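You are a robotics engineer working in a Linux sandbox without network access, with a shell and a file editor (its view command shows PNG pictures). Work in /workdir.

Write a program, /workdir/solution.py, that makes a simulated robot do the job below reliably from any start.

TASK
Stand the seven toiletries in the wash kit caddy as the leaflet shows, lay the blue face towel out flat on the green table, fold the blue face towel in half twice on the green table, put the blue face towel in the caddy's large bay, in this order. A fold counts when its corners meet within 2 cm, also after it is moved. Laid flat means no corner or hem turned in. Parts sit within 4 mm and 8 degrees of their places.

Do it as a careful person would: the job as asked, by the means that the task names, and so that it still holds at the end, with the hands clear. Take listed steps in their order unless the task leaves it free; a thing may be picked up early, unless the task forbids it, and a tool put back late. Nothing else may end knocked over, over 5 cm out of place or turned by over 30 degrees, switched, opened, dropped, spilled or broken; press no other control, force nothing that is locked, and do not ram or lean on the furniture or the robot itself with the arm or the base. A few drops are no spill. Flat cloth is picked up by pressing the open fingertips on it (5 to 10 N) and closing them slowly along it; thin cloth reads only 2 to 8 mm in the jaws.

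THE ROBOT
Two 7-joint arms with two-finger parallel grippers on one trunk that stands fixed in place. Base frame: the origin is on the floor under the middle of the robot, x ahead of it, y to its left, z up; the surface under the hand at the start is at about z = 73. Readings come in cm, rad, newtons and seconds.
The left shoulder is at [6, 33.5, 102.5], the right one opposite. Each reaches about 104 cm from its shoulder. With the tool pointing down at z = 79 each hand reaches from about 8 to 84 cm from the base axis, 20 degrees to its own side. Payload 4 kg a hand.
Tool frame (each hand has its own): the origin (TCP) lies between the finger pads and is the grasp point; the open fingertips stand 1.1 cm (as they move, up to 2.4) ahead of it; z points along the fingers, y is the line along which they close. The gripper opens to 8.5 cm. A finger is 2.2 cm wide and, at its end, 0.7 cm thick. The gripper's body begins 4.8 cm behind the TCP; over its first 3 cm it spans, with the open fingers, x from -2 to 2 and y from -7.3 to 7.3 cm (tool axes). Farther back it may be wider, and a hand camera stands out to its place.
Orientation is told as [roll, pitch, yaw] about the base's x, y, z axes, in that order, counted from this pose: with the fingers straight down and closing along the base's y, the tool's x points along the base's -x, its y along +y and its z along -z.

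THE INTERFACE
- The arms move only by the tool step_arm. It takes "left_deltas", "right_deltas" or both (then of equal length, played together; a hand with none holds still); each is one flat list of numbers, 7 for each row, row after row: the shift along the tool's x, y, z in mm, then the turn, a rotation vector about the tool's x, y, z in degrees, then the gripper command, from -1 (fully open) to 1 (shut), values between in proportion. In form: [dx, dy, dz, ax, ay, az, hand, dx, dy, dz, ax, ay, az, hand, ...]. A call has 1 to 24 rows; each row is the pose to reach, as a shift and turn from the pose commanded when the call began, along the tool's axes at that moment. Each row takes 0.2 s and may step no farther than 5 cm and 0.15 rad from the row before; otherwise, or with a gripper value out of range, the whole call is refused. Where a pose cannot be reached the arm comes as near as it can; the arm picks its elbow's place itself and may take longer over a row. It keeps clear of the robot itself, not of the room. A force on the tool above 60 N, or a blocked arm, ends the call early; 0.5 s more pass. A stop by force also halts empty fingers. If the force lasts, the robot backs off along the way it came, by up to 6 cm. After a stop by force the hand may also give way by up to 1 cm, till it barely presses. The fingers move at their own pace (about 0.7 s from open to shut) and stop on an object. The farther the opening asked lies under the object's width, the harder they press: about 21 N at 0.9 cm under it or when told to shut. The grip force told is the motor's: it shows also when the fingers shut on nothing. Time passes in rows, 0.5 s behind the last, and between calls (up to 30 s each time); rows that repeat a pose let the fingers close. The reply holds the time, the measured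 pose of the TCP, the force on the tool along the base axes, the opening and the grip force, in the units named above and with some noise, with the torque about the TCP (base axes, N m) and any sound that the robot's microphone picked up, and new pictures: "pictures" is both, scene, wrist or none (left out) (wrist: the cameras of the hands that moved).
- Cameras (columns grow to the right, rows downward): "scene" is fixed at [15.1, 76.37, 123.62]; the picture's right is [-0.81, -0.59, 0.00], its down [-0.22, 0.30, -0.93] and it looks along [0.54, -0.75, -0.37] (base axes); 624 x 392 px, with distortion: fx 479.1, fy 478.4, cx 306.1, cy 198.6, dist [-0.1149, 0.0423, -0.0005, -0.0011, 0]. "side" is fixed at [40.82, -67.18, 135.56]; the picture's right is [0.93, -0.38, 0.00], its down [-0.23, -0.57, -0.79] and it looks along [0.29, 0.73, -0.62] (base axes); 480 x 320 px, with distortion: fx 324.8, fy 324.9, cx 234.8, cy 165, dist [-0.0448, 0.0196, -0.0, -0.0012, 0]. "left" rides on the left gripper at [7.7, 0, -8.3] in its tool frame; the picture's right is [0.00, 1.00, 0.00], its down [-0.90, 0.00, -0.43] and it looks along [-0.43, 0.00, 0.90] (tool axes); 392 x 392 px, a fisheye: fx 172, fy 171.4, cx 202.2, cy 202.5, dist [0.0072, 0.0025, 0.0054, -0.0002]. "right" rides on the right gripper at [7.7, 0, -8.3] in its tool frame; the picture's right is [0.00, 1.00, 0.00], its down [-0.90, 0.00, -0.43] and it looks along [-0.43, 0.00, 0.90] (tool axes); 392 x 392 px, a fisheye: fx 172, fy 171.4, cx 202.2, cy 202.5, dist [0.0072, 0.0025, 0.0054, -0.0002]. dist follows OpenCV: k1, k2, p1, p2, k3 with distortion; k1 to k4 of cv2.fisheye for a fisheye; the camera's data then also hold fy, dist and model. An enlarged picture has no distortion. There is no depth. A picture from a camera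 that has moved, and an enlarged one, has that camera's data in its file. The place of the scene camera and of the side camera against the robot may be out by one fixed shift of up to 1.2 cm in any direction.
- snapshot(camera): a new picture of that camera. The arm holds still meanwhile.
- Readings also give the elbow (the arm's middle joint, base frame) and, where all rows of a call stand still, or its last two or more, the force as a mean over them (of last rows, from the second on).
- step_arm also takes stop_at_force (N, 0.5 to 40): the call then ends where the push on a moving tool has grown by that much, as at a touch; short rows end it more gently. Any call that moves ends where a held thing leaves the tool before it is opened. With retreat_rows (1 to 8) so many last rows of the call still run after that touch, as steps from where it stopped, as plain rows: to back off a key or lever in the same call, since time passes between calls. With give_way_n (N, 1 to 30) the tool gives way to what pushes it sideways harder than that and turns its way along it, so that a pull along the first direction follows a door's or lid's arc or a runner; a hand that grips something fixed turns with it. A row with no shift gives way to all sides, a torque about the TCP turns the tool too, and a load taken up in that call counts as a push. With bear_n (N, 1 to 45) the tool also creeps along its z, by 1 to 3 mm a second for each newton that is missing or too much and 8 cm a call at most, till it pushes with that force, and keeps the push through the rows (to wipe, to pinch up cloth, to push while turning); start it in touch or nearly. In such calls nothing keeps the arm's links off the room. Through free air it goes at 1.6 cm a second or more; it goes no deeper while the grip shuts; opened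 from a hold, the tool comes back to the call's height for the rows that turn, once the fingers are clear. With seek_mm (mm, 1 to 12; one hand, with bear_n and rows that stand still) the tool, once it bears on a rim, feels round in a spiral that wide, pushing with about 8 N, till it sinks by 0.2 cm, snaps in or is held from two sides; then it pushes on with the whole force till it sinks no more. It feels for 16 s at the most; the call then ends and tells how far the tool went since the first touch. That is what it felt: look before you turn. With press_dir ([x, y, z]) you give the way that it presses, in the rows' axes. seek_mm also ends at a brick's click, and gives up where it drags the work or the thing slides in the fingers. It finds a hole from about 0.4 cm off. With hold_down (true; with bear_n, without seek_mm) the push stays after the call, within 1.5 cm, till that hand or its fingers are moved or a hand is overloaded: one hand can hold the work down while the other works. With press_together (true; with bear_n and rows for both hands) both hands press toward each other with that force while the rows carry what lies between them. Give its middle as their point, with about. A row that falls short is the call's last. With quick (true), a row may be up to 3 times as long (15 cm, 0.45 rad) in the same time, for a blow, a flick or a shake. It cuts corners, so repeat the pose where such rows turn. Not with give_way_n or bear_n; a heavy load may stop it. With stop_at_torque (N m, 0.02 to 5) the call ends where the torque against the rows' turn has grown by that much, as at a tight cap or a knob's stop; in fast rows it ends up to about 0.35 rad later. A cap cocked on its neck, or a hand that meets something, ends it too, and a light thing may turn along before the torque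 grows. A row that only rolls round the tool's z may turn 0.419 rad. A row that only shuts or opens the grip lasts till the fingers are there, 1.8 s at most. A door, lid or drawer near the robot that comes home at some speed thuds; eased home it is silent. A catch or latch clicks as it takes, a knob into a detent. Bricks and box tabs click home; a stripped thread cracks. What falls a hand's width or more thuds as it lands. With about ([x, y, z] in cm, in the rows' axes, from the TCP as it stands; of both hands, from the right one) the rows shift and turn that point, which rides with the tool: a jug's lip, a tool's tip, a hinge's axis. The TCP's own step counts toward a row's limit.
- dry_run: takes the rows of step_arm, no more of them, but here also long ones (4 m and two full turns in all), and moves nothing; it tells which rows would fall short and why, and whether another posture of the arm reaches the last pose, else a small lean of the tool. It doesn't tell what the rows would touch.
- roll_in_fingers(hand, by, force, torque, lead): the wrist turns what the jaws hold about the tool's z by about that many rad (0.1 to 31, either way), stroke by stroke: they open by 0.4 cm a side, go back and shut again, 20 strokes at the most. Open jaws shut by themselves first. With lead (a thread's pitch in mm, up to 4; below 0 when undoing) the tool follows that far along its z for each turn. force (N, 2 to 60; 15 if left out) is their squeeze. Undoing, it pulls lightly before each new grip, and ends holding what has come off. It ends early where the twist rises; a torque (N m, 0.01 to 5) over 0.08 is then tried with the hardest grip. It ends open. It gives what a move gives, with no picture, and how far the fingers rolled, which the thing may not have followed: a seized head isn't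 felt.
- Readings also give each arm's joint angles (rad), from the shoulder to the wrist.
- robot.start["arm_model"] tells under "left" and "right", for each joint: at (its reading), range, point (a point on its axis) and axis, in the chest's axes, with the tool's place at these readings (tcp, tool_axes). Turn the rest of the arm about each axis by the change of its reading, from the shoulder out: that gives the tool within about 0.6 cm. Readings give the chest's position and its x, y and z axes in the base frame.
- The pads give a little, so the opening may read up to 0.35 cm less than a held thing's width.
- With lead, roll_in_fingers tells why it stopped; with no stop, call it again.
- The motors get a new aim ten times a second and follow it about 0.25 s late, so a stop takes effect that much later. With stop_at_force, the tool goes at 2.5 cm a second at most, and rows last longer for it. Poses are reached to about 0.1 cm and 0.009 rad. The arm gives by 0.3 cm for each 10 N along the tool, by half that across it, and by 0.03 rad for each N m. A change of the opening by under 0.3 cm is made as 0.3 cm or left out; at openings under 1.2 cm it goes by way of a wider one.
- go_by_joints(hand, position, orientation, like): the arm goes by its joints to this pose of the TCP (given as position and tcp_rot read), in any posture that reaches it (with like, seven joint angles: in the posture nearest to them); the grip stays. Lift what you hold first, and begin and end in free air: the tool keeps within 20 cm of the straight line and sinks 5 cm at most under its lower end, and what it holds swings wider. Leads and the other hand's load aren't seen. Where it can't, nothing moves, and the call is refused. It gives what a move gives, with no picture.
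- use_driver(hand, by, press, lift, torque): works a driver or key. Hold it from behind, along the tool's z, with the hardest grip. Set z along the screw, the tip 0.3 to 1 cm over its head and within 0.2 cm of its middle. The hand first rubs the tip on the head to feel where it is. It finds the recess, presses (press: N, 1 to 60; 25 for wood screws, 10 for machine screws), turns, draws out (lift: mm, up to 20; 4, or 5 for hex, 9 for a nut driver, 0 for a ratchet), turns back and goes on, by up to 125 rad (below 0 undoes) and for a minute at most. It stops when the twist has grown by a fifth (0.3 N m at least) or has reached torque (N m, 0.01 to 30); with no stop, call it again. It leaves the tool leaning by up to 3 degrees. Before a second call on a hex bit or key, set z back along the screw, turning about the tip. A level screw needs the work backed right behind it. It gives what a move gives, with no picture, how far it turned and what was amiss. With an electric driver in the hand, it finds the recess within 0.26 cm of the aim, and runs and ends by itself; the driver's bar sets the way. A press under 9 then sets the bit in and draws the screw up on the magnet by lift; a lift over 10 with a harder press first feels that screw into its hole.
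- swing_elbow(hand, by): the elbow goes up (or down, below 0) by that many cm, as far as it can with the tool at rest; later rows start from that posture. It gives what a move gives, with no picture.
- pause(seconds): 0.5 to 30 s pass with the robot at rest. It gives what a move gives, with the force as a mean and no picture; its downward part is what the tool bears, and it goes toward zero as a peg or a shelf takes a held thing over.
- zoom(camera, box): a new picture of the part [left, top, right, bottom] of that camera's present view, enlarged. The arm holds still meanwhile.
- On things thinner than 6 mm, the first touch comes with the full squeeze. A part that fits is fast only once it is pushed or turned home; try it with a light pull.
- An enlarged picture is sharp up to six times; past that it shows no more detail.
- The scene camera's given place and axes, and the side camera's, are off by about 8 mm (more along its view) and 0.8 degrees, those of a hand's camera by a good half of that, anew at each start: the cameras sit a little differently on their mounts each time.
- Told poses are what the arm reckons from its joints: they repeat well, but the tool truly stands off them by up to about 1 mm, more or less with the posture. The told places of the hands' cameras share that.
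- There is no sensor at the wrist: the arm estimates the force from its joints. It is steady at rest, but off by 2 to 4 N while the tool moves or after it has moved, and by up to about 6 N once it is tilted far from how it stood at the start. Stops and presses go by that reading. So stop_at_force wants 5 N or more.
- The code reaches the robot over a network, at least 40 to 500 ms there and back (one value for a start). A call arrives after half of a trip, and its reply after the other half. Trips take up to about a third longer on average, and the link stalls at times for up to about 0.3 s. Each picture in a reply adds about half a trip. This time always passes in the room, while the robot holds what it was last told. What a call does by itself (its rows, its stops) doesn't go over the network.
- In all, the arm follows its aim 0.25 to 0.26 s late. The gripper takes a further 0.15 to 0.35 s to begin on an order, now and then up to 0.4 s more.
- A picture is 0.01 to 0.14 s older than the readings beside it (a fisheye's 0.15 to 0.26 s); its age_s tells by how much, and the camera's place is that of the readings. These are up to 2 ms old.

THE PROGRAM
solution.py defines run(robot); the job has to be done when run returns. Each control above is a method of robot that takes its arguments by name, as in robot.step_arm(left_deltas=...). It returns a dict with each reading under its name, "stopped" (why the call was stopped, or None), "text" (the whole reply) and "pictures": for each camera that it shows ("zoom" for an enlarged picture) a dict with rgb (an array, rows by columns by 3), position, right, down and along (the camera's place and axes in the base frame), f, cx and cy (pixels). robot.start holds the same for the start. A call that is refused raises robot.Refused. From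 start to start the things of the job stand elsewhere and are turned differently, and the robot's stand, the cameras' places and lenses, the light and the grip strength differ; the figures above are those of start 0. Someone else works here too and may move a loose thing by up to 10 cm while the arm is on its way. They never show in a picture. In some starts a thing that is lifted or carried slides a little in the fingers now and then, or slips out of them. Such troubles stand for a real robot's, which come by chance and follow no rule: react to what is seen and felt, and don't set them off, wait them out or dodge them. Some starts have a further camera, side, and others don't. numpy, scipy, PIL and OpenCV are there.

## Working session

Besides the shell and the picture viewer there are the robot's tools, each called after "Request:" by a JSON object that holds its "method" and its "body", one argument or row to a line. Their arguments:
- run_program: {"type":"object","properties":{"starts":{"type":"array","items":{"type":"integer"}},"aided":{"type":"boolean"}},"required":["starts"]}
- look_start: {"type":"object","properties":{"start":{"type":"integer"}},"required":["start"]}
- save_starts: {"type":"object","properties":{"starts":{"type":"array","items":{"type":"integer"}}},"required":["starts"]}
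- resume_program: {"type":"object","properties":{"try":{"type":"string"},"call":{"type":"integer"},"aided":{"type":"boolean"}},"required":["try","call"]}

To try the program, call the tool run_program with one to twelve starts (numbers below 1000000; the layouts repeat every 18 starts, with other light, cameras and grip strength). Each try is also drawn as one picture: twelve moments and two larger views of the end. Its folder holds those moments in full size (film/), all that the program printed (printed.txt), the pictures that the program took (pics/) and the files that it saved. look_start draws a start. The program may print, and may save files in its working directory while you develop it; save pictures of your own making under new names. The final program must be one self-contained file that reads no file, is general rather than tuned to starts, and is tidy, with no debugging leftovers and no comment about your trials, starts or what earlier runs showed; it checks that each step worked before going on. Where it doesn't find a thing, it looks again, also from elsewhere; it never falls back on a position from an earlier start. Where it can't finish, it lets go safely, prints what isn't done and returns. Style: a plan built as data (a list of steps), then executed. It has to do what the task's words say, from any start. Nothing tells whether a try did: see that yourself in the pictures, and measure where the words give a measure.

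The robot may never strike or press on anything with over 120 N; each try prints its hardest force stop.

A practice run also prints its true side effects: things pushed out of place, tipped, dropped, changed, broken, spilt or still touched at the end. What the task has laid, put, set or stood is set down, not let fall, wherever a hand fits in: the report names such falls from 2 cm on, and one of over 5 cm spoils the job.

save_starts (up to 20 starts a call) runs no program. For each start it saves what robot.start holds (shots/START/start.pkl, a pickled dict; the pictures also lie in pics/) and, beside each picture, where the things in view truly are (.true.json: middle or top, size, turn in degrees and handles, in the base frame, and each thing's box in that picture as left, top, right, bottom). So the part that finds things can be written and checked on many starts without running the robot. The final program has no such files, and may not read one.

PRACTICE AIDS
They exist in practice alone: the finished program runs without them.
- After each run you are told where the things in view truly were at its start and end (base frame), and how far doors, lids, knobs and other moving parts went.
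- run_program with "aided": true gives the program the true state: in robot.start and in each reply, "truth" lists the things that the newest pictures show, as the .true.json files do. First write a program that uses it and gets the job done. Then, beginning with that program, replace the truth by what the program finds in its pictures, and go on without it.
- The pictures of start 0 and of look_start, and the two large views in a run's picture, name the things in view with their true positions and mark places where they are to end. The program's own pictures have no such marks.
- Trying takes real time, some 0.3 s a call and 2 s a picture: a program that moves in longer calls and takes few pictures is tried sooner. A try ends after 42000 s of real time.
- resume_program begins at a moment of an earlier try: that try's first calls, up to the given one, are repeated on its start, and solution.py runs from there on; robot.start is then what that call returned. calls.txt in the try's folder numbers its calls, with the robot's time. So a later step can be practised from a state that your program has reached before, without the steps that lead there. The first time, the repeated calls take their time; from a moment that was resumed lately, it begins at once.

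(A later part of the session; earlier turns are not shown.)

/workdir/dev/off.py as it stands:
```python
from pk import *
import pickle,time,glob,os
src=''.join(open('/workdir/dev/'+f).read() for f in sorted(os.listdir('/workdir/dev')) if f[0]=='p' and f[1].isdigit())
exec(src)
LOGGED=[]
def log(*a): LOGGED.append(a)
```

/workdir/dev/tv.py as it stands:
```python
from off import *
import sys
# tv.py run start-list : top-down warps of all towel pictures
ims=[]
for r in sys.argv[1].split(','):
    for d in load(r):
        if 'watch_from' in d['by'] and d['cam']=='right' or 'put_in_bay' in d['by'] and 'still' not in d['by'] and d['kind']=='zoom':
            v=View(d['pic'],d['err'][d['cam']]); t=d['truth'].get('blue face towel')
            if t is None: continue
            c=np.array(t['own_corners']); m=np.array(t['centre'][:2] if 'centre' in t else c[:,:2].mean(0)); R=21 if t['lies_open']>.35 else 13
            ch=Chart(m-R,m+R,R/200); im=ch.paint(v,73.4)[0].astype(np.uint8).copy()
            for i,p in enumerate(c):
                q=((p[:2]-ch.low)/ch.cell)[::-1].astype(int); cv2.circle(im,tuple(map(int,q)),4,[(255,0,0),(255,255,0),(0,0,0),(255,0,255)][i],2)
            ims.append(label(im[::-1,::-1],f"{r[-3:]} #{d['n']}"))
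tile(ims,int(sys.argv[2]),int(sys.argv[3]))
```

Request:
{"method": "run_program", "body": {
  "starts": [146,147,148,152,154,157,158,159,161],
  "aided": true
}}

```text
start 146: the program ran to its end; ended at 617 s after 369 calls; force stops 0; side effects: none; picture: runs/011_start146/film.png
truly, at the start (base frame, cm): wash kit caddy middle [57.4, -16.0, 74.2], turned -89.0 degrees; shampoo bottle middle [40.8, -1.1, 77.4], turned 1.0 degrees; cologne bottle middle [39.0, -16.7, 77.4], turned 36.0 degrees; mouthwash bottle middle [64.3, -30.3, 76.9], turned -156.0 degrees; lotion bottle middle [37.6, -29.9, 77.0], turned -138.0 degrees; soap box middle [37.1, -9.7, 76.6], turned -42.0 degrees; toothpaste box middle [41.5, 5.9, 78.2], turned -48.0 degrees; talc box middle [37.5, -23.3, 76.8], turned 70.0 degrees; blue face towel middle [53.6, 15.2, 74.7], its own corners [[52.5, 16.9, 73.3], [43.3, 11.5, 75.1], [60.1, 2.4, 73.3], [63.2, 27.4, 73.5]], 44% lying open; green table top [64.7, 32.0, 73.0], turned -90.0 degrees; caddy's large bay top [62.2, -15.9, 73.4], turned -89.0 degrees; red plug middle [44.2, -42.2, 73.5], turned 0.0 degrees; orange plug middle [39.6, -42.2, 73.5], turned 0.0 degrees; green plug middle [35.2, -42.1, 73.6], turned 0.0 degrees; price block middle [36.2, 30.0, 75.0], turned -90.0 degrees; blue plug middle [48.7, -53.5, 73.6], turned 0.0 degrees
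truly, at the end (base frame, cm): wash kit caddy middle [57.4, -16.0, 74.2], turned -89.0 degrees; shampoo bottle middle [50.4, -9.5, 77.8], turned 5.0 degrees; cologne bottle middle [50.5, -14.1, 77.8], turned 17.0 degrees; mouthwash bottle middle [50.6, -18.5, 77.3], turned -153.0 degrees; lotion bottle middle [50.6, -23.0, 77.4], turned -135.0 degrees; soap box middle [45.2, -10.5, 77.0], turned 91.0 degrees; toothpaste box middle [45.2, -16.8, 78.6], turned -89.0 degrees; talc box middle [45.3, -22.2, 77.2], turned 92.0 degrees; blue face towel middle [63.4, -14.6, 74.9], its own corners [[68.0, -23.3, 74.2], [69.3, -22.3, 73.9], [69.1, -21.0, 73.7], [68.5, -21.9, 75.7]], 26% lying open; green table top [64.7, 32.0, 73.0], turned -90.0 degrees; caddy's large bay top [62.2, -15.9, 73.4], turned -89.0 degrees; yellow t-shirt middle [51.9, 53.0, 75.2], its own corners (two of the hem, then the upper outer ends) [[46.8, 50.7, 73.3], [52.3, 53.6, 73.2], [55.1, 46.8, 73.1], [47.5, 64.5, 73.1]], the middle of its top edge [56.4, 56.5, 73.2], 22% lying open; wash kit leaflet middle [84.8, -13.8, 86.3], turned -89.0 degrees; red plug middle [44.2, -42.2, 73.5], turned 0.0 degrees; price block middle [36.2, 30.0, 75.0], turned -90.0 degrees; orange plug middle [39.6, -42.2, 73.5], turned 0.0 degrees
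7 []

start 147: the program ran to its end; ended at 657 s after 357 calls; force stops 0; side effects: none; picture: runs/011_start147/film.png
truly, at the start (base frame, cm): wash kit caddy middle [58.5, -29.1, 74.2], turned -93.0 degrees; shampoo bottle middle [68.4, -43.4, 77.4], turned -44.0 degrees; cologne bottle middle [44.8, -13.1, 77.4], turned 26.0 degrees; mouthwash bottle middle [38.1, -22.8, 76.9], turned -10.0 degrees; lotion bottle middle [32.4, -44.2, 77.0], turned -16.0 degrees; soap box middle [33.1, -13.0, 76.6], turned 93.0 degrees; toothpaste box middle [34.6, -36.3, 78.2], turned -118.0 degrees; talc box middle [40.7, 2.2, 76.8], turned -25.0 degrees; blue face towel middle [59.9, 7.0, 74.7], its own corners [[58.9, 8.7, 73.3], [49.3, 3.5, 74.7], [66.5, -6.6, 73.3], [70.2, 18.6, 73.5]], 46% lying open; green table top [64.7, 22.0, 73.0], turned -90.0 degrees; caddy's large bay top [63.2, -29.4, 73.4], turned -93.0 degrees; red plug middle [44.2, -52.2, 73.5], turned 0.0 degrees; price block middle [36.2, 20.0, 75.0], turned -90.0 degrees; orange plug middle [39.6, -52.2, 73.5], turned 0.0 degrees; green plug middle [35.2, -52.1, 73.6], turned 0.0 degrees; blue plug middle [48.7, -63.5, 73.6], turned 0.0 degrees
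truly, at the end (base frame, cm): wash kit caddy middle [58.5, -29.1, 74.2], turned -93.0 degrees; shampoo bottle middle [52.0, -22.1, 77.8], turned -45.0 degrees; cologne bottle middle [51.7, -26.5, 77.8], turned 24.0 degrees; mouthwash bottle middle [51.4, -31.1, 77.3], turned -11.0 degrees; lotion bottle middle [51.2, -35.4, 77.4], turned -20.0 degrees; soap box middle [46.6, -22.8, 77.0], turned 87.0 degrees; toothpaste box middle [46.3, -29.0, 78.6], turned -94.0 degrees; talc box middle [46.0, -34.3, 77.2], turned 87.0 degrees; blue face towel middle [61.5, 1.1, 73.5], its own corners [[62.7, 14.6, 73.9], [64.4, -13.2, 73.7], [49.9, -13.2, 74.0], [49.5, 15.4, 73.6]], 74% lying open; green table top [64.7, 22.0, 73.0], turned -90.0 degrees; caddy's large bay top [63.2, -29.4, 73.4], turned -93.0 degrees; price block middle [36.2, 20.0, 75.0], turned -90.0 degrees; yellow t-shirt middle [51.9, 43.0, 75.2], its own corners (two of the hem, then the upper outer ends) [[46.8, 40.7, 73.3], [52.3, 43.6, 73.2], [55.1, 36.8, 73.1], [47.5, 54.5, 73.1]], the middle of its top edge [56.4, 46.5, 73.2], 22% lying open; wash kit leaflet middle [86.8, -20.3, 86.3], turned -94.0 degrees; red plug middle [44.2, -52.2, 73.5], turned 0.0 degrees; orange plug middle [39.6, -52.2, 73.5], turned 0.0 degrees
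7 []

start 148: the program ran to its end; ended at 541 s after 370 calls; force stops 0; side effects: none; picture: runs/011_start148/film.png
truly, at the start (base frame, cm): wash kit caddy middle [63.4, -25.8, 74.2], turned -93.0 degrees; shampoo bottle middle [44.3, -26.0, 77.4], turned 79.0 degrees; cologne bottle middle [38.0, -29.1, 77.4], turned -10.0 degrees; mouthwash bottle middle [73.7, -42.8, 76.9], turned 171.0 degrees; lotion bottle middle [50.5, -39.9, 77.0], turned -23.0 degrees; soap box middle [41.3, -14.3, 76.6], turned -92.0 degrees; toothpaste box middle [41.9, -38.9, 78.2], turned -3.0 degrees; talc box middle [46.0, 1.6, 76.8], turned -122.0 degrees; blue face towel middle [59.4, 6.2, 74.7], its own corners [[58.2, 8.5, 73.3], [49.3, 1.5, 76.8], [62.3, -6.4, 73.3], [70.0, 17.3, 73.5]], 43% lying open; green table top [69.7, 22.0, 73.0], turned -90.0 degrees; caddy's large bay top [68.2, -26.1, 73.4], turned -93.0 degrees; price block middle [41.2, 20.0, 75.0], turned -90.0 degrees; orange plug middle [44.6, -52.2, 73.5], turned 0.0 degrees; red plug middle [49.2, -52.2, 73.5], turned 0.0 degrees; green plug middle [40.2, -52.1, 73.6], turned 0.0 degrees
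truly, at the end (base frame, cm): wash kit caddy middle [63.4, -25.8, 74.2], turned -93.0 degrees; shampoo bottle middle [56.8, -18.9, 77.8], turned 100.0 degrees; cologne bottle middle [56.7, -23.3, 77.8], turned -12.0 degrees; mouthwash bottle middle [56.4, -27.8, 77.3], turned 170.0 degrees; lotion bottle middle [56.2, -32.3, 77.4], turned -61.0 degrees; soap box middle [51.6, -19.5, 77.0], turned -93.0 degrees; toothpaste box middle [51.3, -25.8, 78.6], turned 87.0 degrees; talc box middle [51.0, -31.2, 77.2], turned -93.0 degrees; blue face towel middle [71.1, -24.2, 75.3], its own corners [[73.5, -33.0, 75.2], [74.3, -33.3, 74.3], [81.3, -28.1, 74.4], [71.8, -30.6, 76.3]], 27% lying open; green table top [69.7, 22.0, 73.0], turned -90.0 degrees; caddy's large bay top [68.2, -26.1, 73.4], turned -93.0 degrees; wash kit leaflet middle [91.6, -19.9, 86.3], turned -90.0 degrees; red plug middle [49.2, -52.2, 73.5], turned 0.0 degrees; yellow t-shirt middle [56.9, 43.0, 75.2], its own corners (two of the hem, then the upper outer ends) [[51.9, 40.6, 73.3], [57.3, 43.6, 73.2], [60.1, 36.8, 73.1], [52.5, 54.5, 73.1]], the middle of its top edge [61.4, 46.5, 73.2], 22% lying open; orange plug middle [44.6, -52.2, 73.5], turned 0.0 degrees; green plug middle [40.2, -52.1, 73.6], turned 0.0 degrees
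7 []

start 152: the program ran to its end; ended at 769 s after 473 calls; force stops 0; side effects: none; picture: runs/011_start152/film.png
truly, at the start (base frame, cm): wash kit caddy middle [59.0, -26.5, 74.2], turned -93.0 degrees; shampoo bottle middle [33.8, -31.2, 77.4], turned -143.0 degrees; cologne bottle middle [43.6, -41.6, 77.4], turned -38.0 degrees; mouthwash bottle middle [39.4, -19.7, 76.9], turned 1.0 degrees; lotion bottle middle [50.6, -42.6, 77.0], turned 1.0 degrees; soap box middle [38.1, -9.8, 76.6], turned 73.0 degrees; toothpaste box middle [33.8, -24.3, 78.2], turned -179.0 degrees; talc box middle [40.1, -35.9, 76.8], turned 21.0 degrees; blue face towel middle [50.4, 1.6, 74.7], its own corners [[49.8, 4.4, 73.4], [40.3, -5.2, 75.8], [52.6, -10.2, 73.3], [60.4, 12.4, 73.3]], 41% lying open; green table top [64.7, 22.0, 73.0], turned -90.0 degrees; caddy's large bay top [63.8, -26.7, 73.4], turned -93.0 degrees; price block middle [36.2, 20.0, 75.0], turned -90.0 degrees; red plug middle [44.2, -52.2, 73.5], turned 0.0 degrees; orange plug middle [39.6, -52.2, 73.5], turned 0.0 degrees; green plug middle [35.2, -52.1, 73.6], turned 0.0 degrees; blue plug middle [48.7, -63.5, 73.6], turned 0.0 degrees
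truly, at the end (base frame, cm): wash kit caddy middle [59.0, -26.5, 74.2], turned -93.0 degrees; shampoo bottle middle [52.4, -19.5, 77.8], turned -144.0 degrees; cologne bottle middle [52.2, -24.0, 77.8], turned -77.0 degrees; mouthwash bottle middle [51.9, -28.5, 77.3], turned -1.0 degrees; lotion bottle middle [51.7, -33.0, 77.4], turned 24.0 degrees; soap box middle [47.2, -20.2, 77.0], turned 87.0 degrees; toothpaste box middle [46.9, -26.4, 78.6], turned -93.0 degrees; talc box middle [46.6, -31.8, 77.2], turned 87.0 degrees; blue face towel middle [63.5, -7.0, 74.2], its own corners [[68.9, -16.0, 73.3], [69.6, -13.5, 73.7], [70.1, -12.6, 73.3], [69.2, -14.6, 74.7]], 28% lying open; green table top [64.7, 22.0, 73.0], turned -90.0 degrees; caddy's large bay top [63.8, -26.8, 73.4], turned -93.0 degrees; wash kit leaflet middle [86.2, -20.6, 86.3], turned -90.0 degrees; price block middle [36.2, 20.0, 75.0], turned -90.0 degrees; red plug middle [44.2, -52.2, 73.5], turned 0.0 degrees; yellow t-shirt middle [51.9, 43.0, 75.2], its own corners (two of the hem, then the upper outer ends) [[46.8, 40.7, 73.3], [52.3, 43.6, 73.2], [55.1, 36.8, 73.1], [47.5, 54.5, 73.1]], the middle of its top edge [56.4, 46.5, 73.2], 22% lying open; orange plug middle [39.6, -52.2, 73.5], turned 0.0 degrees
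7 ['the lotion bottle slipped out of the fin', 'put_in_bay:the towel is not in the finger', 'put_in_bay:the towel is not in the finger']

start 154: the program ran to its end; ended at 559 s after 347 calls; force stops 0; side effects: none; picture: runs/011_start154/film.png
truly, at the start (base frame, cm): wash kit caddy middle [53.5, -16.2, 74.2], turned -91.0 degrees; shampoo bottle middle [55.6, -30.0, 77.4], turned 26.0 degrees; cologne bottle middle [40.2, -31.0, 77.4], turned 104.0 degrees; mouthwash bottle middle [32.1, -28.6, 76.9], turned -29.0 degrees; lotion bottle middle [61.9, -32.8, 77.0], turned -137.0 degrees; soap box middle [33.7, -3.9, 76.6], turned -170.0 degrees; toothpaste box middle [34.2, -14.1, 78.2], turned 72.0 degrees; talc box middle [49.3, -31.2, 76.8], turned -128.0 degrees; blue face towel middle [46.7, 16.0, 74.8], its own corners [[46.6, 18.9, 73.3], [35.7, 9.8, 75.3], [48.3, 3.9, 73.3], [57.1, 25.3, 73.3]], 41% lying open; green table top [59.7, 32.0, 73.0], turned -90.0 degrees; caddy's large bay top [58.3, -16.3, 73.4], turned -91.0 degrees; red plug middle [39.2, -42.2, 73.5], turned 0.0 degrees; price block middle [31.2, 30.0, 75.0], turned -90.0 degrees; orange plug middle [34.6, -42.2, 73.5], turned 0.0 degrees; blue plug middle [43.7, -53.6, 73.6], turned 0.0 degrees; green plug middle [30.2, -42.1, 73.6], turned 0.0 degrees
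truly, at the end (base frame, cm): wash kit caddy middle [53.5, -16.2, 74.2], turned -91.0 degrees; shampoo bottle middle [46.7, -9.5, 77.8], turned -61.0 degrees; cologne bottle middle [46.7, -14.1, 77.8], turned 69.0 degrees; mouthwash bottle middle [46.7, -18.6, 77.3], turned -28.0 degrees; lotion bottle middle [46.5, -22.9, 77.4], turned -136.0 degrees; soap box middle [41.4, -10.5, 77.0], turned -91.0 degrees; toothpaste box middle [41.4, -16.6, 78.6], turned 90.0 degrees; talc box middle [41.4, -22.0, 77.2], turned -90.0 degrees; blue face towel middle [55.0, 13.7, 73.5], its own corners [[57.5, 26.7, 74.1], [59.6, -0.8, 73.7], [42.5, -0.4, 73.9], [43.4, 28.2, 73.3]], 76% lying open; green table top [59.7, 32.0, 73.0], turned -90.0 degrees; caddy's large bay top [58.3, -16.3, 73.4], turned -91.0 degrees; price block middle [31.2, 30.0, 75.0], turned -90.0 degrees; yellow t-shirt middle [46.9, 53.0, 75.2], its own corners (two of the hem, then the upper outer ends) [[41.9, 50.7, 73.3], [47.3, 53.6, 73.2], [50.1, 46.8, 73.1], [42.5, 64.5, 73.1]], the middle of its top edge [51.4, 56.5, 73.2], 22% lying open; wash kit leaflet middle [80.1, -13.9, 86.3], turned -88.0 degrees
7 []

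start 157: the program ran to its end; ended at 845 s after 485 calls; force stops 0; side effects: none; picture: runs/011_start157/film.png
truly, at the start (base frame, cm): wash kit caddy middle [58.3, -17.0, 74.2], turned -90.0 degrees; shampoo bottle middle [35.5, -17.2, 77.4], turned 69.0 degrees; cologne bottle middle [35.9, -27.2, 77.4], turned -114.0 degrees; mouthwash bottle middle [63.0, -34.3, 76.9], turned 104.0 degrees; lotion bottle middle [56.6, -31.7, 77.0], turned 16.0 degrees; soap box middle [48.7, -1.4, 76.6], turned 179.0 degrees; toothpaste box middle [39.1, 5.0, 78.2], turned 166.0 degrees; talc box middle [40.0, -10.5, 76.8], turned 120.0 degrees; blue face towel middle [56.7, 13.3, 74.9], its own corners [[55.7, 14.7, 73.3], [47.4, 8.4, 74.5], [65.0, 1.4, 73.3], [65.0, 25.3, 73.6]], 41% lying open; green table top [64.7, 32.0, 73.0], turned -90.0 degrees; caddy's large bay top [63.1, -17.0, 73.4], turned -90.0 degrees; red plug middle [44.2, -42.2, 73.5], turned 0.0 degrees; price block middle [36.2, 30.0, 75.0], turned -90.0 degrees; orange plug middle [39.6, -42.2, 73.5], turned 0.0 degrees; green plug middle [35.2, -42.1, 73.6], turned 0.0 degrees; wash kit leaflet middle [85.4, -12.8, 86.3], turned -86.0 degrees
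truly, at the end (base frame, cm): wash kit caddy middle [58.3, -17.0, 74.2], turned -90.0 degrees; shampoo bottle middle [51.5, -10.4, 77.8], turned 70.0 degrees; cologne bottle middle [51.5, -14.9, 77.8], turned -102.0 degrees; mouthwash bottle middle [51.3, -19.4, 77.3], turned 80.0 degrees; lotion bottle middle [51.5, -23.8, 77.4], turned 18.0 degrees; soap box middle [46.2, -11.4, 77.0], turned -90.0 degrees; toothpaste box middle [46.2, -17.6, 78.6], turned -90.0 degrees; talc box middle [46.2, -23.0, 77.2], turned 90.0 degrees; blue face towel middle [59.7, 13.2, 73.5], its own corners [[63.7, 25.8, 74.2], [68.6, -0.4, 74.1], [48.3, -1.7, 73.3], [46.4, 27.1, 73.3]], 78% lying open; green table top [64.7, 32.0, 73.0], turned -90.0 degrees; caddy's large bay top [63.1, -17.0, 73.4], turned -90.0 degrees; price block middle [36.2, 30.0, 75.0], turned -90.0 degrees; yellow t-shirt middle [51.9, 53.0, 75.2], its own corners (two of the hem, then the upper outer ends) [[46.8, 50.7, 73.3], [52.3, 53.6, 73.2], [55.1, 46.8, 73.1], [47.5, 64.5, 73.1]], the middle of its top edge [56.4, 56.5, 73.2], 22% lying open; wash kit leaflet middle [85.4, -12.8, 86.3], turned -86.0 degrees; red plug middle [44.2, -42.2, 73.5], turned 0.0 degrees
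7 ['the cologne bottle slipped out of the fi', 'the mouthwash bottle slipped out of the ', 'the soap box slipped out of the fingers', 'the toothpaste box slipped out of the fi']

start 158: the program ran to its end; ended at 637 s after 433 calls; force stops 0; side effects: none; picture: runs/011_start158/film.png
truly, at the start (base frame, cm): wash kit caddy middle [62.3, -31.4, 74.2], turned -84.0 degrees; shampoo bottle middle [63.0, -46.4, 77.4], turned -129.0 degrees; cologne bottle middle [37.8, -42.1, 77.4], turned -38.0 degrees; mouthwash bottle middle [54.7, -46.5, 76.9], turned -90.0 degrees; lotion bottle middle [47.2, -48.5, 77.0], turned -78.0 degrees; soap box middle [43.2, -40.9, 76.6], turned -88.0 degrees; toothpaste box middle [42.2, -26.6, 78.2], turned -71.0 degrees; talc box middle [43.3, -14.2, 76.8], turned -74.0 degrees; blue face towel middle [61.1, 1.4, 74.8], its own corners [[60.8, 4.1, 73.3], [50.3, -5.6, 75.0], [62.6, -10.8, 73.3], [71.9, 11.3, 73.3]], 42% lying open; green table top [69.7, 17.0, 73.0], turned -90.0 degrees; caddy's large bay top [67.1, -30.9, 73.4], turned -84.0 degrees; red plug middle [49.2, -57.2, 73.5], turned 0.0 degrees; orange plug middle [44.6, -57.2, 73.5], turned 0.0 degrees; green plug middle [40.2, -57.1, 73.6], turned 0.0 degrees; price block middle [41.2, 15.0, 75.0], turned -90.0 degrees; blue plug middle [53.7, -68.6, 73.6], turned 0.0 degrees
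truly, at the end (base frame, cm): wash kit caddy middle [62.3, -31.4, 74.2], turned -84.0 degrees; shampoo bottle middle [54.8, -25.6, 77.8], turned -129.0 degrees; cologne bottle middle [55.3, -30.0, 77.8], turned 31.0 degrees; mouthwash bottle middle [55.8, -34.5, 77.3], turned -59.0 degrees; lotion bottle middle [56.2, -38.9, 77.4], turned -77.0 degrees; soap box middle [49.7, -27.1, 77.0], turned 96.0 degrees; toothpaste box middle [50.2, -31.6, 79.7], turned -84.0 degrees; talc box middle [50.8, -38.7, 77.2], turned -84.0 degrees; blue face towel middle [68.8, -27.6, 75.1], its own corners [[74.5, -36.8, 74.9], [74.5, -35.8, 73.9], [79.1, -18.4, 73.4], [74.3, -35.6, 76.0]], 32% lying open; green table top [69.7, 17.0, 73.0], turned -90.0 degrees; caddy's large bay top [67.1, -30.9, 73.4], turned -84.0 degrees; wash kit leaflet middle [91.0, -29.1, 86.3], turned -91.0 degrees; red plug middle [49.2, -57.2, 73.5], turned 0.0 degrees; orange plug middle [44.6, -57.2, 73.5], turned 0.0 degrees; red dish middle [42.9, 72.0, 73.7], turned -90.0 degrees; yellow t-shirt middle [56.9, 38.0, 75.2], its own corners (two of the hem, then the upper outer ends) [[51.9, 35.6, 73.3], [57.3, 38.6, 73.2], [60.1, 31.8, 73.1], [52.5, 49.5, 73.1]], the middle of its top edge [61.4, 41.5, 73.2], 22% lying open
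6 ['the caddy has moved', 'the toothpaste box was not found']

start 159: the program ran to its end; ended at 672 s after 408 calls; force stops 0; side effects: none; picture: runs/011_start159/film.png
truly, at the start (base frame, cm): wash kit caddy middle [63.6, -19.8, 74.2], turned -90.0 degrees; shampoo bottle middle [44.2, -37.2, 77.4], turned 152.0 degrees; cologne bottle middle [53.1, -33.8, 77.4], turned -17.0 degrees; mouthwash bottle middle [58.9, -34.1, 76.9], turned -23.0 degrees; lotion bottle middle [69.9, -34.0, 77.0], turned -171.0 degrees; soap box middle [44.1, -8.4, 76.6], turned -68.0 degrees; toothpaste box middle [43.3, 5.6, 78.2], turned 28.0 degrees; talc box middle [43.9, -0.5, 76.8], turned 169.0 degrees; blue face towel middle [60.7, 12.1, 74.8], its own corners [[59.9, 13.9, 73.3], [51.7, 7.4, 75.4], [69.7, 1.1, 73.3], [66.8, 26.3, 73.6]], 44% lying open; green table top [69.7, 27.0, 73.0], turned -90.0 degrees; caddy's large bay top [68.4, -19.8, 73.4], turned -90.0 degrees; price block middle [41.2, 25.0, 75.0], turned -90.0 degrees; orange plug middle [44.6, -47.2, 73.5], turned 0.0 degrees; red plug middle [49.2, -47.2, 73.5], turned 0.0 degrees; green plug middle [40.2, -47.1, 73.6], turned 0.0 degrees; yellow t-shirt middle [56.9, 48.0, 75.2], its own corners (two of the hem, then the upper outer ends) [[51.9, 45.6, 73.3], [57.3, 48.6, 73.2], [60.1, 41.8, 73.1], [52.5, 59.5, 73.1]], the middle of its top edge [61.4, 51.5, 73.2], 22% lying open
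truly, at the end (base frame, cm): wash kit caddy middle [63.6, -19.8, 74.2], turned -90.0 degrees; shampoo bottle middle [56.6, -13.2, 77.8], turned 169.0 degrees; cologne bottle middle [56.7, -17.8, 77.8], turned -16.0 degrees; mouthwash bottle middle [56.7, -22.3, 77.3], turned -21.0 degrees; lotion bottle middle [56.7, -26.7, 77.4], turned -168.0 degrees; soap box middle [51.4, -14.3, 77.0], turned -90.0 degrees; toothpaste box middle [51.4, -20.4, 78.6], turned 90.0 degrees; talc box middle [51.5, -25.9, 77.2], turned 90.0 degrees; blue face towel middle [68.8, 5.5, 74.3], its own corners [[76.2, -1.3, 73.4], [76.8, 0.0, 73.3], [75.2, 0.0, 73.3], [75.7, 0.0, 75.4]], 28% lying open; green table top [69.7, 27.0, 73.0], turned -90.0 degrees; caddy's large bay top [68.4, -19.8, 73.4], turned -90.0 degrees; price block middle [41.2, 25.0, 75.0], turned -90.0 degrees; wash kit leaflet middle [91.1, -13.1, 86.3], turned -90.0 degrees; yellow t-shirt middle [56.9, 48.0, 75.2], its own corners (two of the hem, then the upper outer ends) [[51.9, 45.6, 73.3], [57.3, 48.6, 73.2], [60.1, 41.8, 73.1], [52.5, 59.5, 73.1]], the middle of its top edge [61.4, 51.5, 73.2], 22% lying open; red plug middle [49.2, -47.2, 73.5], turned 0.0 degrees
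7 ['the soap box slipped out of the fingers', 'put_in_bay:the towel is not in the finger', 'put_in_bay:the towel is not in the finger']

start 161: the program ran to its end; ended at 599 s after 368 calls; force stops 0; side effects: none; picture: runs/011_start161/film.png
truly, at the start (base frame, cm): wash kit caddy middle [63.8, -21.6, 74.2], turned -90.0 degrees; shampoo bottle middle [56.5, -36.6, 77.4], turned 20.0 degrees; cologne bottle middle [67.0, -38.2, 77.4], turned -80.0 degrees; mouthwash bottle middle [49.2, -36.7, 76.9], turned 108.0 degrees; lotion bottle middle [40.0, -28.8, 77.0], turned 52.0 degrees; soap box middle [43.5, -19.6, 76.6], turned -162.0 degrees; toothpaste box middle [38.7, -12.3, 78.2], turned -129.0 degrees; talc box middle [42.3, -36.1, 76.8], turned 139.0 degrees; blue face towel middle [57.6, 12.8, 74.8], its own corners [[56.6, 14.1, 73.3], [48.4, 7.2, 75.2], [66.1, 1.6, 73.3], [64.0, 26.6, 73.4]], 42% lying open; green table top [69.7, 27.0, 73.0], turned -90.0 degrees; caddy's large bay top [68.6, -21.5, 73.4], turned -90.0 degrees; price block middle [41.2, 25.0, 75.0], turned -90.0 degrees; orange plug middle [44.6, -47.2, 73.5], turned 0.0 degrees; red plug middle [49.2, -47.2, 73.5], turned 0.0 degrees; green plug middle [40.2, -47.1, 73.6], turned 0.0 degrees
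truly, at the end (base frame, cm): wash kit caddy middle [63.8, -21.5, 74.2], turned -90.0 degrees; shampoo bottle middle [57.0, -15.0, 77.8], turned -30.0 degrees; cologne bottle middle [56.9, -19.6, 77.8], turned -78.0 degrees; mouthwash bottle middle [56.9, -23.9, 77.3], turned 65.0 degrees; lotion bottle middle [57.0, -28.4, 77.4], turned 62.0 degrees; soap box middle [51.6, -15.9, 77.0], turned -90.0 degrees; toothpaste box middle [51.7, -22.4, 78.6], turned -90.0 degrees; talc box middle [51.7, -27.7, 77.2], turned -90.0 degrees; blue face towel middle [70.7, -18.4, 75.2], its own corners [[75.1, -28.6, 73.7], [75.5, -26.7, 73.7], [81.3, -14.3, 75.5], [74.9, -26.2, 75.8]], 29% lying open; green table top [69.7, 27.0, 73.0], turned -90.0 degrees; caddy's large bay top [68.6, -21.5, 73.4], turned -90.0 degrees; wash kit leaflet middle [91.5, -18.1, 86.3], turned -94.0 degrees; red plug middle [49.2, -47.2, 73.5], turned 0.0 degrees; yellow t-shirt middle [56.9, 48.0, 75.2], its own corners (two of the hem, then the upper outer ends) [[51.9, 45.6, 73.3], [57.3, 48.6, 73.2], [60.1, 41.8, 73.1], [52.5, 59.5, 73.1]], the middle of its top edge [61.4, 51.5, 73.2], 22% lying open; orange plug middle [44.6, -47.2, 73.5], turned 0.0 degrees; green plug middle [40.2, -47.1, 73.6], turned 0.0 degrees
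7 []
```

```bash
cd /workdir
python3 dev/ts.py 011
```

```text
== 146 L2 
  ends32 e0.1 g1.08/0.48 span 21.78 open0.98 top74.1 c2[68.7,1.0] c3[0.2,27.3,0.0] c1[-28.2,-1.0] r-1.0..0.2 g0.65/0.48 F1 L[0.4,-0.2,1.2] R[0.7,-0.6,1.1] c3[0.2,28.2]
  r-0.3..0.7 back2=6.0 g1.03 F2 c2[68.8,0.7] 0[-0.1,-1.8,1.3] 1[0.9,-0.5,0.6] 3[-0.2,-0.4,2.2] max1.8/2.2
  r-2.3..0.7 back3=3.5 lean3=0.3 g1.08 BAY c2[69.1,-21.0] 0[-1.1,-2.3,0.5] 1[0.2,-1.3,0.2] 3[-0.6,-0.9,2.0] max2.5/2.6
  pos 6.9,-5.4 
== 147 L3 
  ends32 e0.2 g1.03/0.65 span 22.33 open0.99 top74.6 c2[69.8,-12.0] c3[0.1,28.0,0.0] c1[-28.5,0.1] r-1.4..0.5 !!NOT OK lay_out 
  ends01 e0.2 g0.72/0.65 span 22.17 open0.75 top74.8 c2[50.9,-11.5] c3[1.9,28.6,-0.4] c1[15.2,-0.6] r-6.9..0.6 !!NOT OK lay_out 
  ends01 e7.7 g0.87/0.84 span 20.53 open0.74 top74.7 c2[49.9,-13.2] c3[-0.4,28.6,-0.4] c1[14.5,0.0] r-7.4..0.6 !!NOT OK lay_out 
== 148 L4 
  ends32 e0.2 g0.77/0.64 span 21.94 open0.98 top74.5 c2[75.2,-8.3] c3[-0.3,27.5,0.7] c1[-26.8,-1.0] r-1.2..0.4 g0.67/0.64 F1 L[1.9,-0.5,0.5] R[0.4,-1.2,0.8] c3[-1.6,27.9]
  r-0.3..0.8 back2=6.0 g1.12 F2 c2[76.0,-7.0] 0[-0.5,-1.6,1.3] 1[0.5,-1.1,0.7] 3[-3.1,0.2,2.1] max3.8/4.1
  r-1.2..0.1 back3=5.5 lean3=0.45 g1.25 BAY c2[81.3,-28.1] 0[-7.8,-4.9,0.8] 1[-7.0,-5.2,-0.1] 3[-9.5,-2.5,1.9] max9.8/10.0
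  pos 13.1,-1.4 
== 152 L8 !!TROUBLE the lotion bottle slipped out of the fingers 
  ends32 e0.1 g0.6/0.4 span 21.65 open0.97 top74.2 c2[69.9,-11.8] c3[1.1,27.0,0.8] c1[-28.0,0.4] r-1.1..0.4 g0.44/0.44 F1 L[0.6,0.0,1.0] R[0.2,-1.2,1.1] c3[1.0,27.5]
  r0.2..0.7 back2=6.0 g0.96 F2 c2[70.3,-11.7] 0[-1.0,-3.5,0.7] 1[0.3,-1.1,0.5] 3[-1.1,-2.0,1.8] max3.6/3.7
  r-1.0..1.1 back3=5.5 lean3=0.3 g0.72 !!TROUBLE the towel is not in the fingers open0.27 top77.2 c2[70.3,-11.7] c3[-1.2,-2.0,2.4] c1[0.3,-1.1] back3=5.5 lean3=0.3 g0.8 !!TROUBLE the towel is not in the fingers open0.28 top75.8 c2[70.1,-12.6] c3[-0.9,-2.0,1.4] c1[-0.5,-0.9] 
== 154 L10 
  ends32 e0.1 g0.6/0.4 span 18.8  open0.89 top76.0 c2[64.3,2.0] c3[0.5,24.7,0.0] c1[-25.6,0.3] r-4.8..0.6 !!NOT OK lay_out 
  ends01 e0.3 g0.6/0.68 open0.76 top74.7 c2[43.0,1.0] c3[2.2,28.4,-0.7] c1[16.9,-1.0] r-6.6..0.2 !!NOT OK lay_out 
  ends01 e6.8 g1.0/0.84 span 20.22 open0.76 top74.8 c2[42.5,-0.4] c3[0.9,28.6,-0.6] c1[17.1,-0.4] r-7.0..0.3 !!NOT OK lay_out 
== 157 L13 !!TROUBLE the cologne bottle slipped out of the fingers !!TROUBLE the mouthwash bottle slipped out of the fingers !!TROUBLE the soap box slipped out of the fingers !!TROUBLE the toothpaste box slipped out of the fingers 
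  ends32 e0.1 g0.9/0.43 span 20.09 open0.96 top74.9 c2[69.1,0.7] c3[0.8,27.4,0.3] c1[-26.4,-0.4] r-1.6..0.2 !!NOT OK lay_out 
  ends01 e0.3 g0.62/0.9 span 22.06 open0.7 top75.7 c2[53.3,-0.3] c3[-3.2,27.6,0.0] c1[13.8,-1.1] r-7.6..0.1 !!NOT OK lay_out 
  ends01 e5.3 g0.9/0.66 span 19.15 open0.78 top74.8 c2[48.3,-1.7] c3[-1.9,28.8,0.0] c1[20.3,1.3] r-5.2..0.4 !!NOT OK lay_out 
== 158 L14 !!TROUBLE the caddy has moved !!TROUBLE the toothpaste box was not found 
  ends32 e0.2 g0.43/0.43 open1.0 top74.5 c2[75.2,-15.3] c3[-0.5,28.1,0.7] c1[-27.1,-1.7] r-0.9..0.3 g0.43/0.43 F1 L[0.6,-0.3,1.0] R[0.2,-0.9,1.4] c3[-1.1,28.0]
  r-0.3..0.7 back2=6.0 g0.68 F2 c2[75.9,-13.6] 0[-0.2,-2.2,1.1] 1[0.4,-0.7,0.6] 3[-0.8,-1.1,2.0] max2.2/2.5
  r-2.0..0.5 back3=3.5 lean3=0.45 g1.28 BAY c2[79.1,-18.4] 0[-4.6,-18.4,1.5] 1[-4.6,-17.4,0.5] 3[-4.8,-17.2,2.6] max19.0/19.0
  pos 13.2,11.5 
== 159 L15 !!TROUBLE the soap box slipped out of the fingers 
  ends32 e0.2 g0.53/0.59 span 21.65 open0.99 top74.1 c2[75.8,-2.5] c3[0.2,27.8,0.0] c1[-28.5,-0.7] r-0.5..0.5 g0.45/0.45 F1 L[0.6,0.0,1.0] R[1.8,0.0,1.1] c3[2.1,28.7]
  r-0.8..0.7 back2=4.0 g0.84 F2 c2[75.1,-1.4] 0[0.4,-2.0,1.0] 1[1.8,0.2,0.6] 3[-0.1,-0.4,2.3] max2.6/2.6
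  r-2.3..0.5 back3=3.5 lean3=0.45 g0.77 !!TROUBLE the towel is not in the fingers open0.28 top77.2 c2[75.0,-0.7] c3[0.3,-0.4,2.1] c1[1.7,0.0] back3=3.5 lean3=0.45 g0.84 !!TROUBLE the towel is not in the fingers open0.28 top76.9 c2[75.2,0.0] c3[0.5,0.0,2.1] c1[1.6,0.0] 
== 161 L17 
  ends32 e0.1 g0.64/0.45 span 21.78 open0.98 top74.1 c2[76.1,-4.9] c3[0.2,27.3,0.4] c1[-27.9,-1.5] r-1.0..0.2 g0.45/0.45 F1 L[0.5,-0.3,1.0] R[0.7,-1.0,1.2] c3[0.5,27.9]
  r-0.2..0.7 back2=4.0 g0.56 F2 c2[76.3,-3.1] 0[0.1,-2.7,1.0] 1[0.9,-0.7,0.7] 3[-0.6,-0.7,2.2] max2.7/2.9
  r-1.8..0.7 back3=5.5 lean3=0.3 g0.91 BAY c2[81.3,-14.3] 0[-6.2,-14.3,-1.8] 1[-5.8,-12.4,-1.8] 3[-6.4,-11.9,0.3] max15.6/15.7
  pos 12.7,7.2 
```

```bash
cd /workdir && ls && ls dev && wc -l dev/p*.py dev/e6.py dev/dbg.py
```

```text
__pycache__
dev
pics
runs
shots
solution.py
start0
a.png
dbg.py
e1.py
e2.py
e3.py
e4.py
e5.py
e6.py
err007.pkl
lg.sh
lib0.py
m0.png
m1.png
mk.sh
mm.py
mont.py
off.py
p1_core.py
p2_edges.py
p3_things.py
p4_toiletries.py
p5_towel.py
pk.py
summ.py
t1.py
t10.py
t11.py
t12.py
t13.py
t14.py
t15.py
t2.py
t3.py
t4.py
t5.py
t6.py
t7.py
t8.py
t9.py
ts.py
tv.py
tw.sh
  368 dev/p1_core.py
   98 dev/p2_edges.py
  279 dev/p3_things.py
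  376 dev/p4_toiletries.py
  309 dev/p5_towel.py
   18 dev/pk.py
   37 dev/e6.py
   68 dev/dbg.py
 1553 total
```

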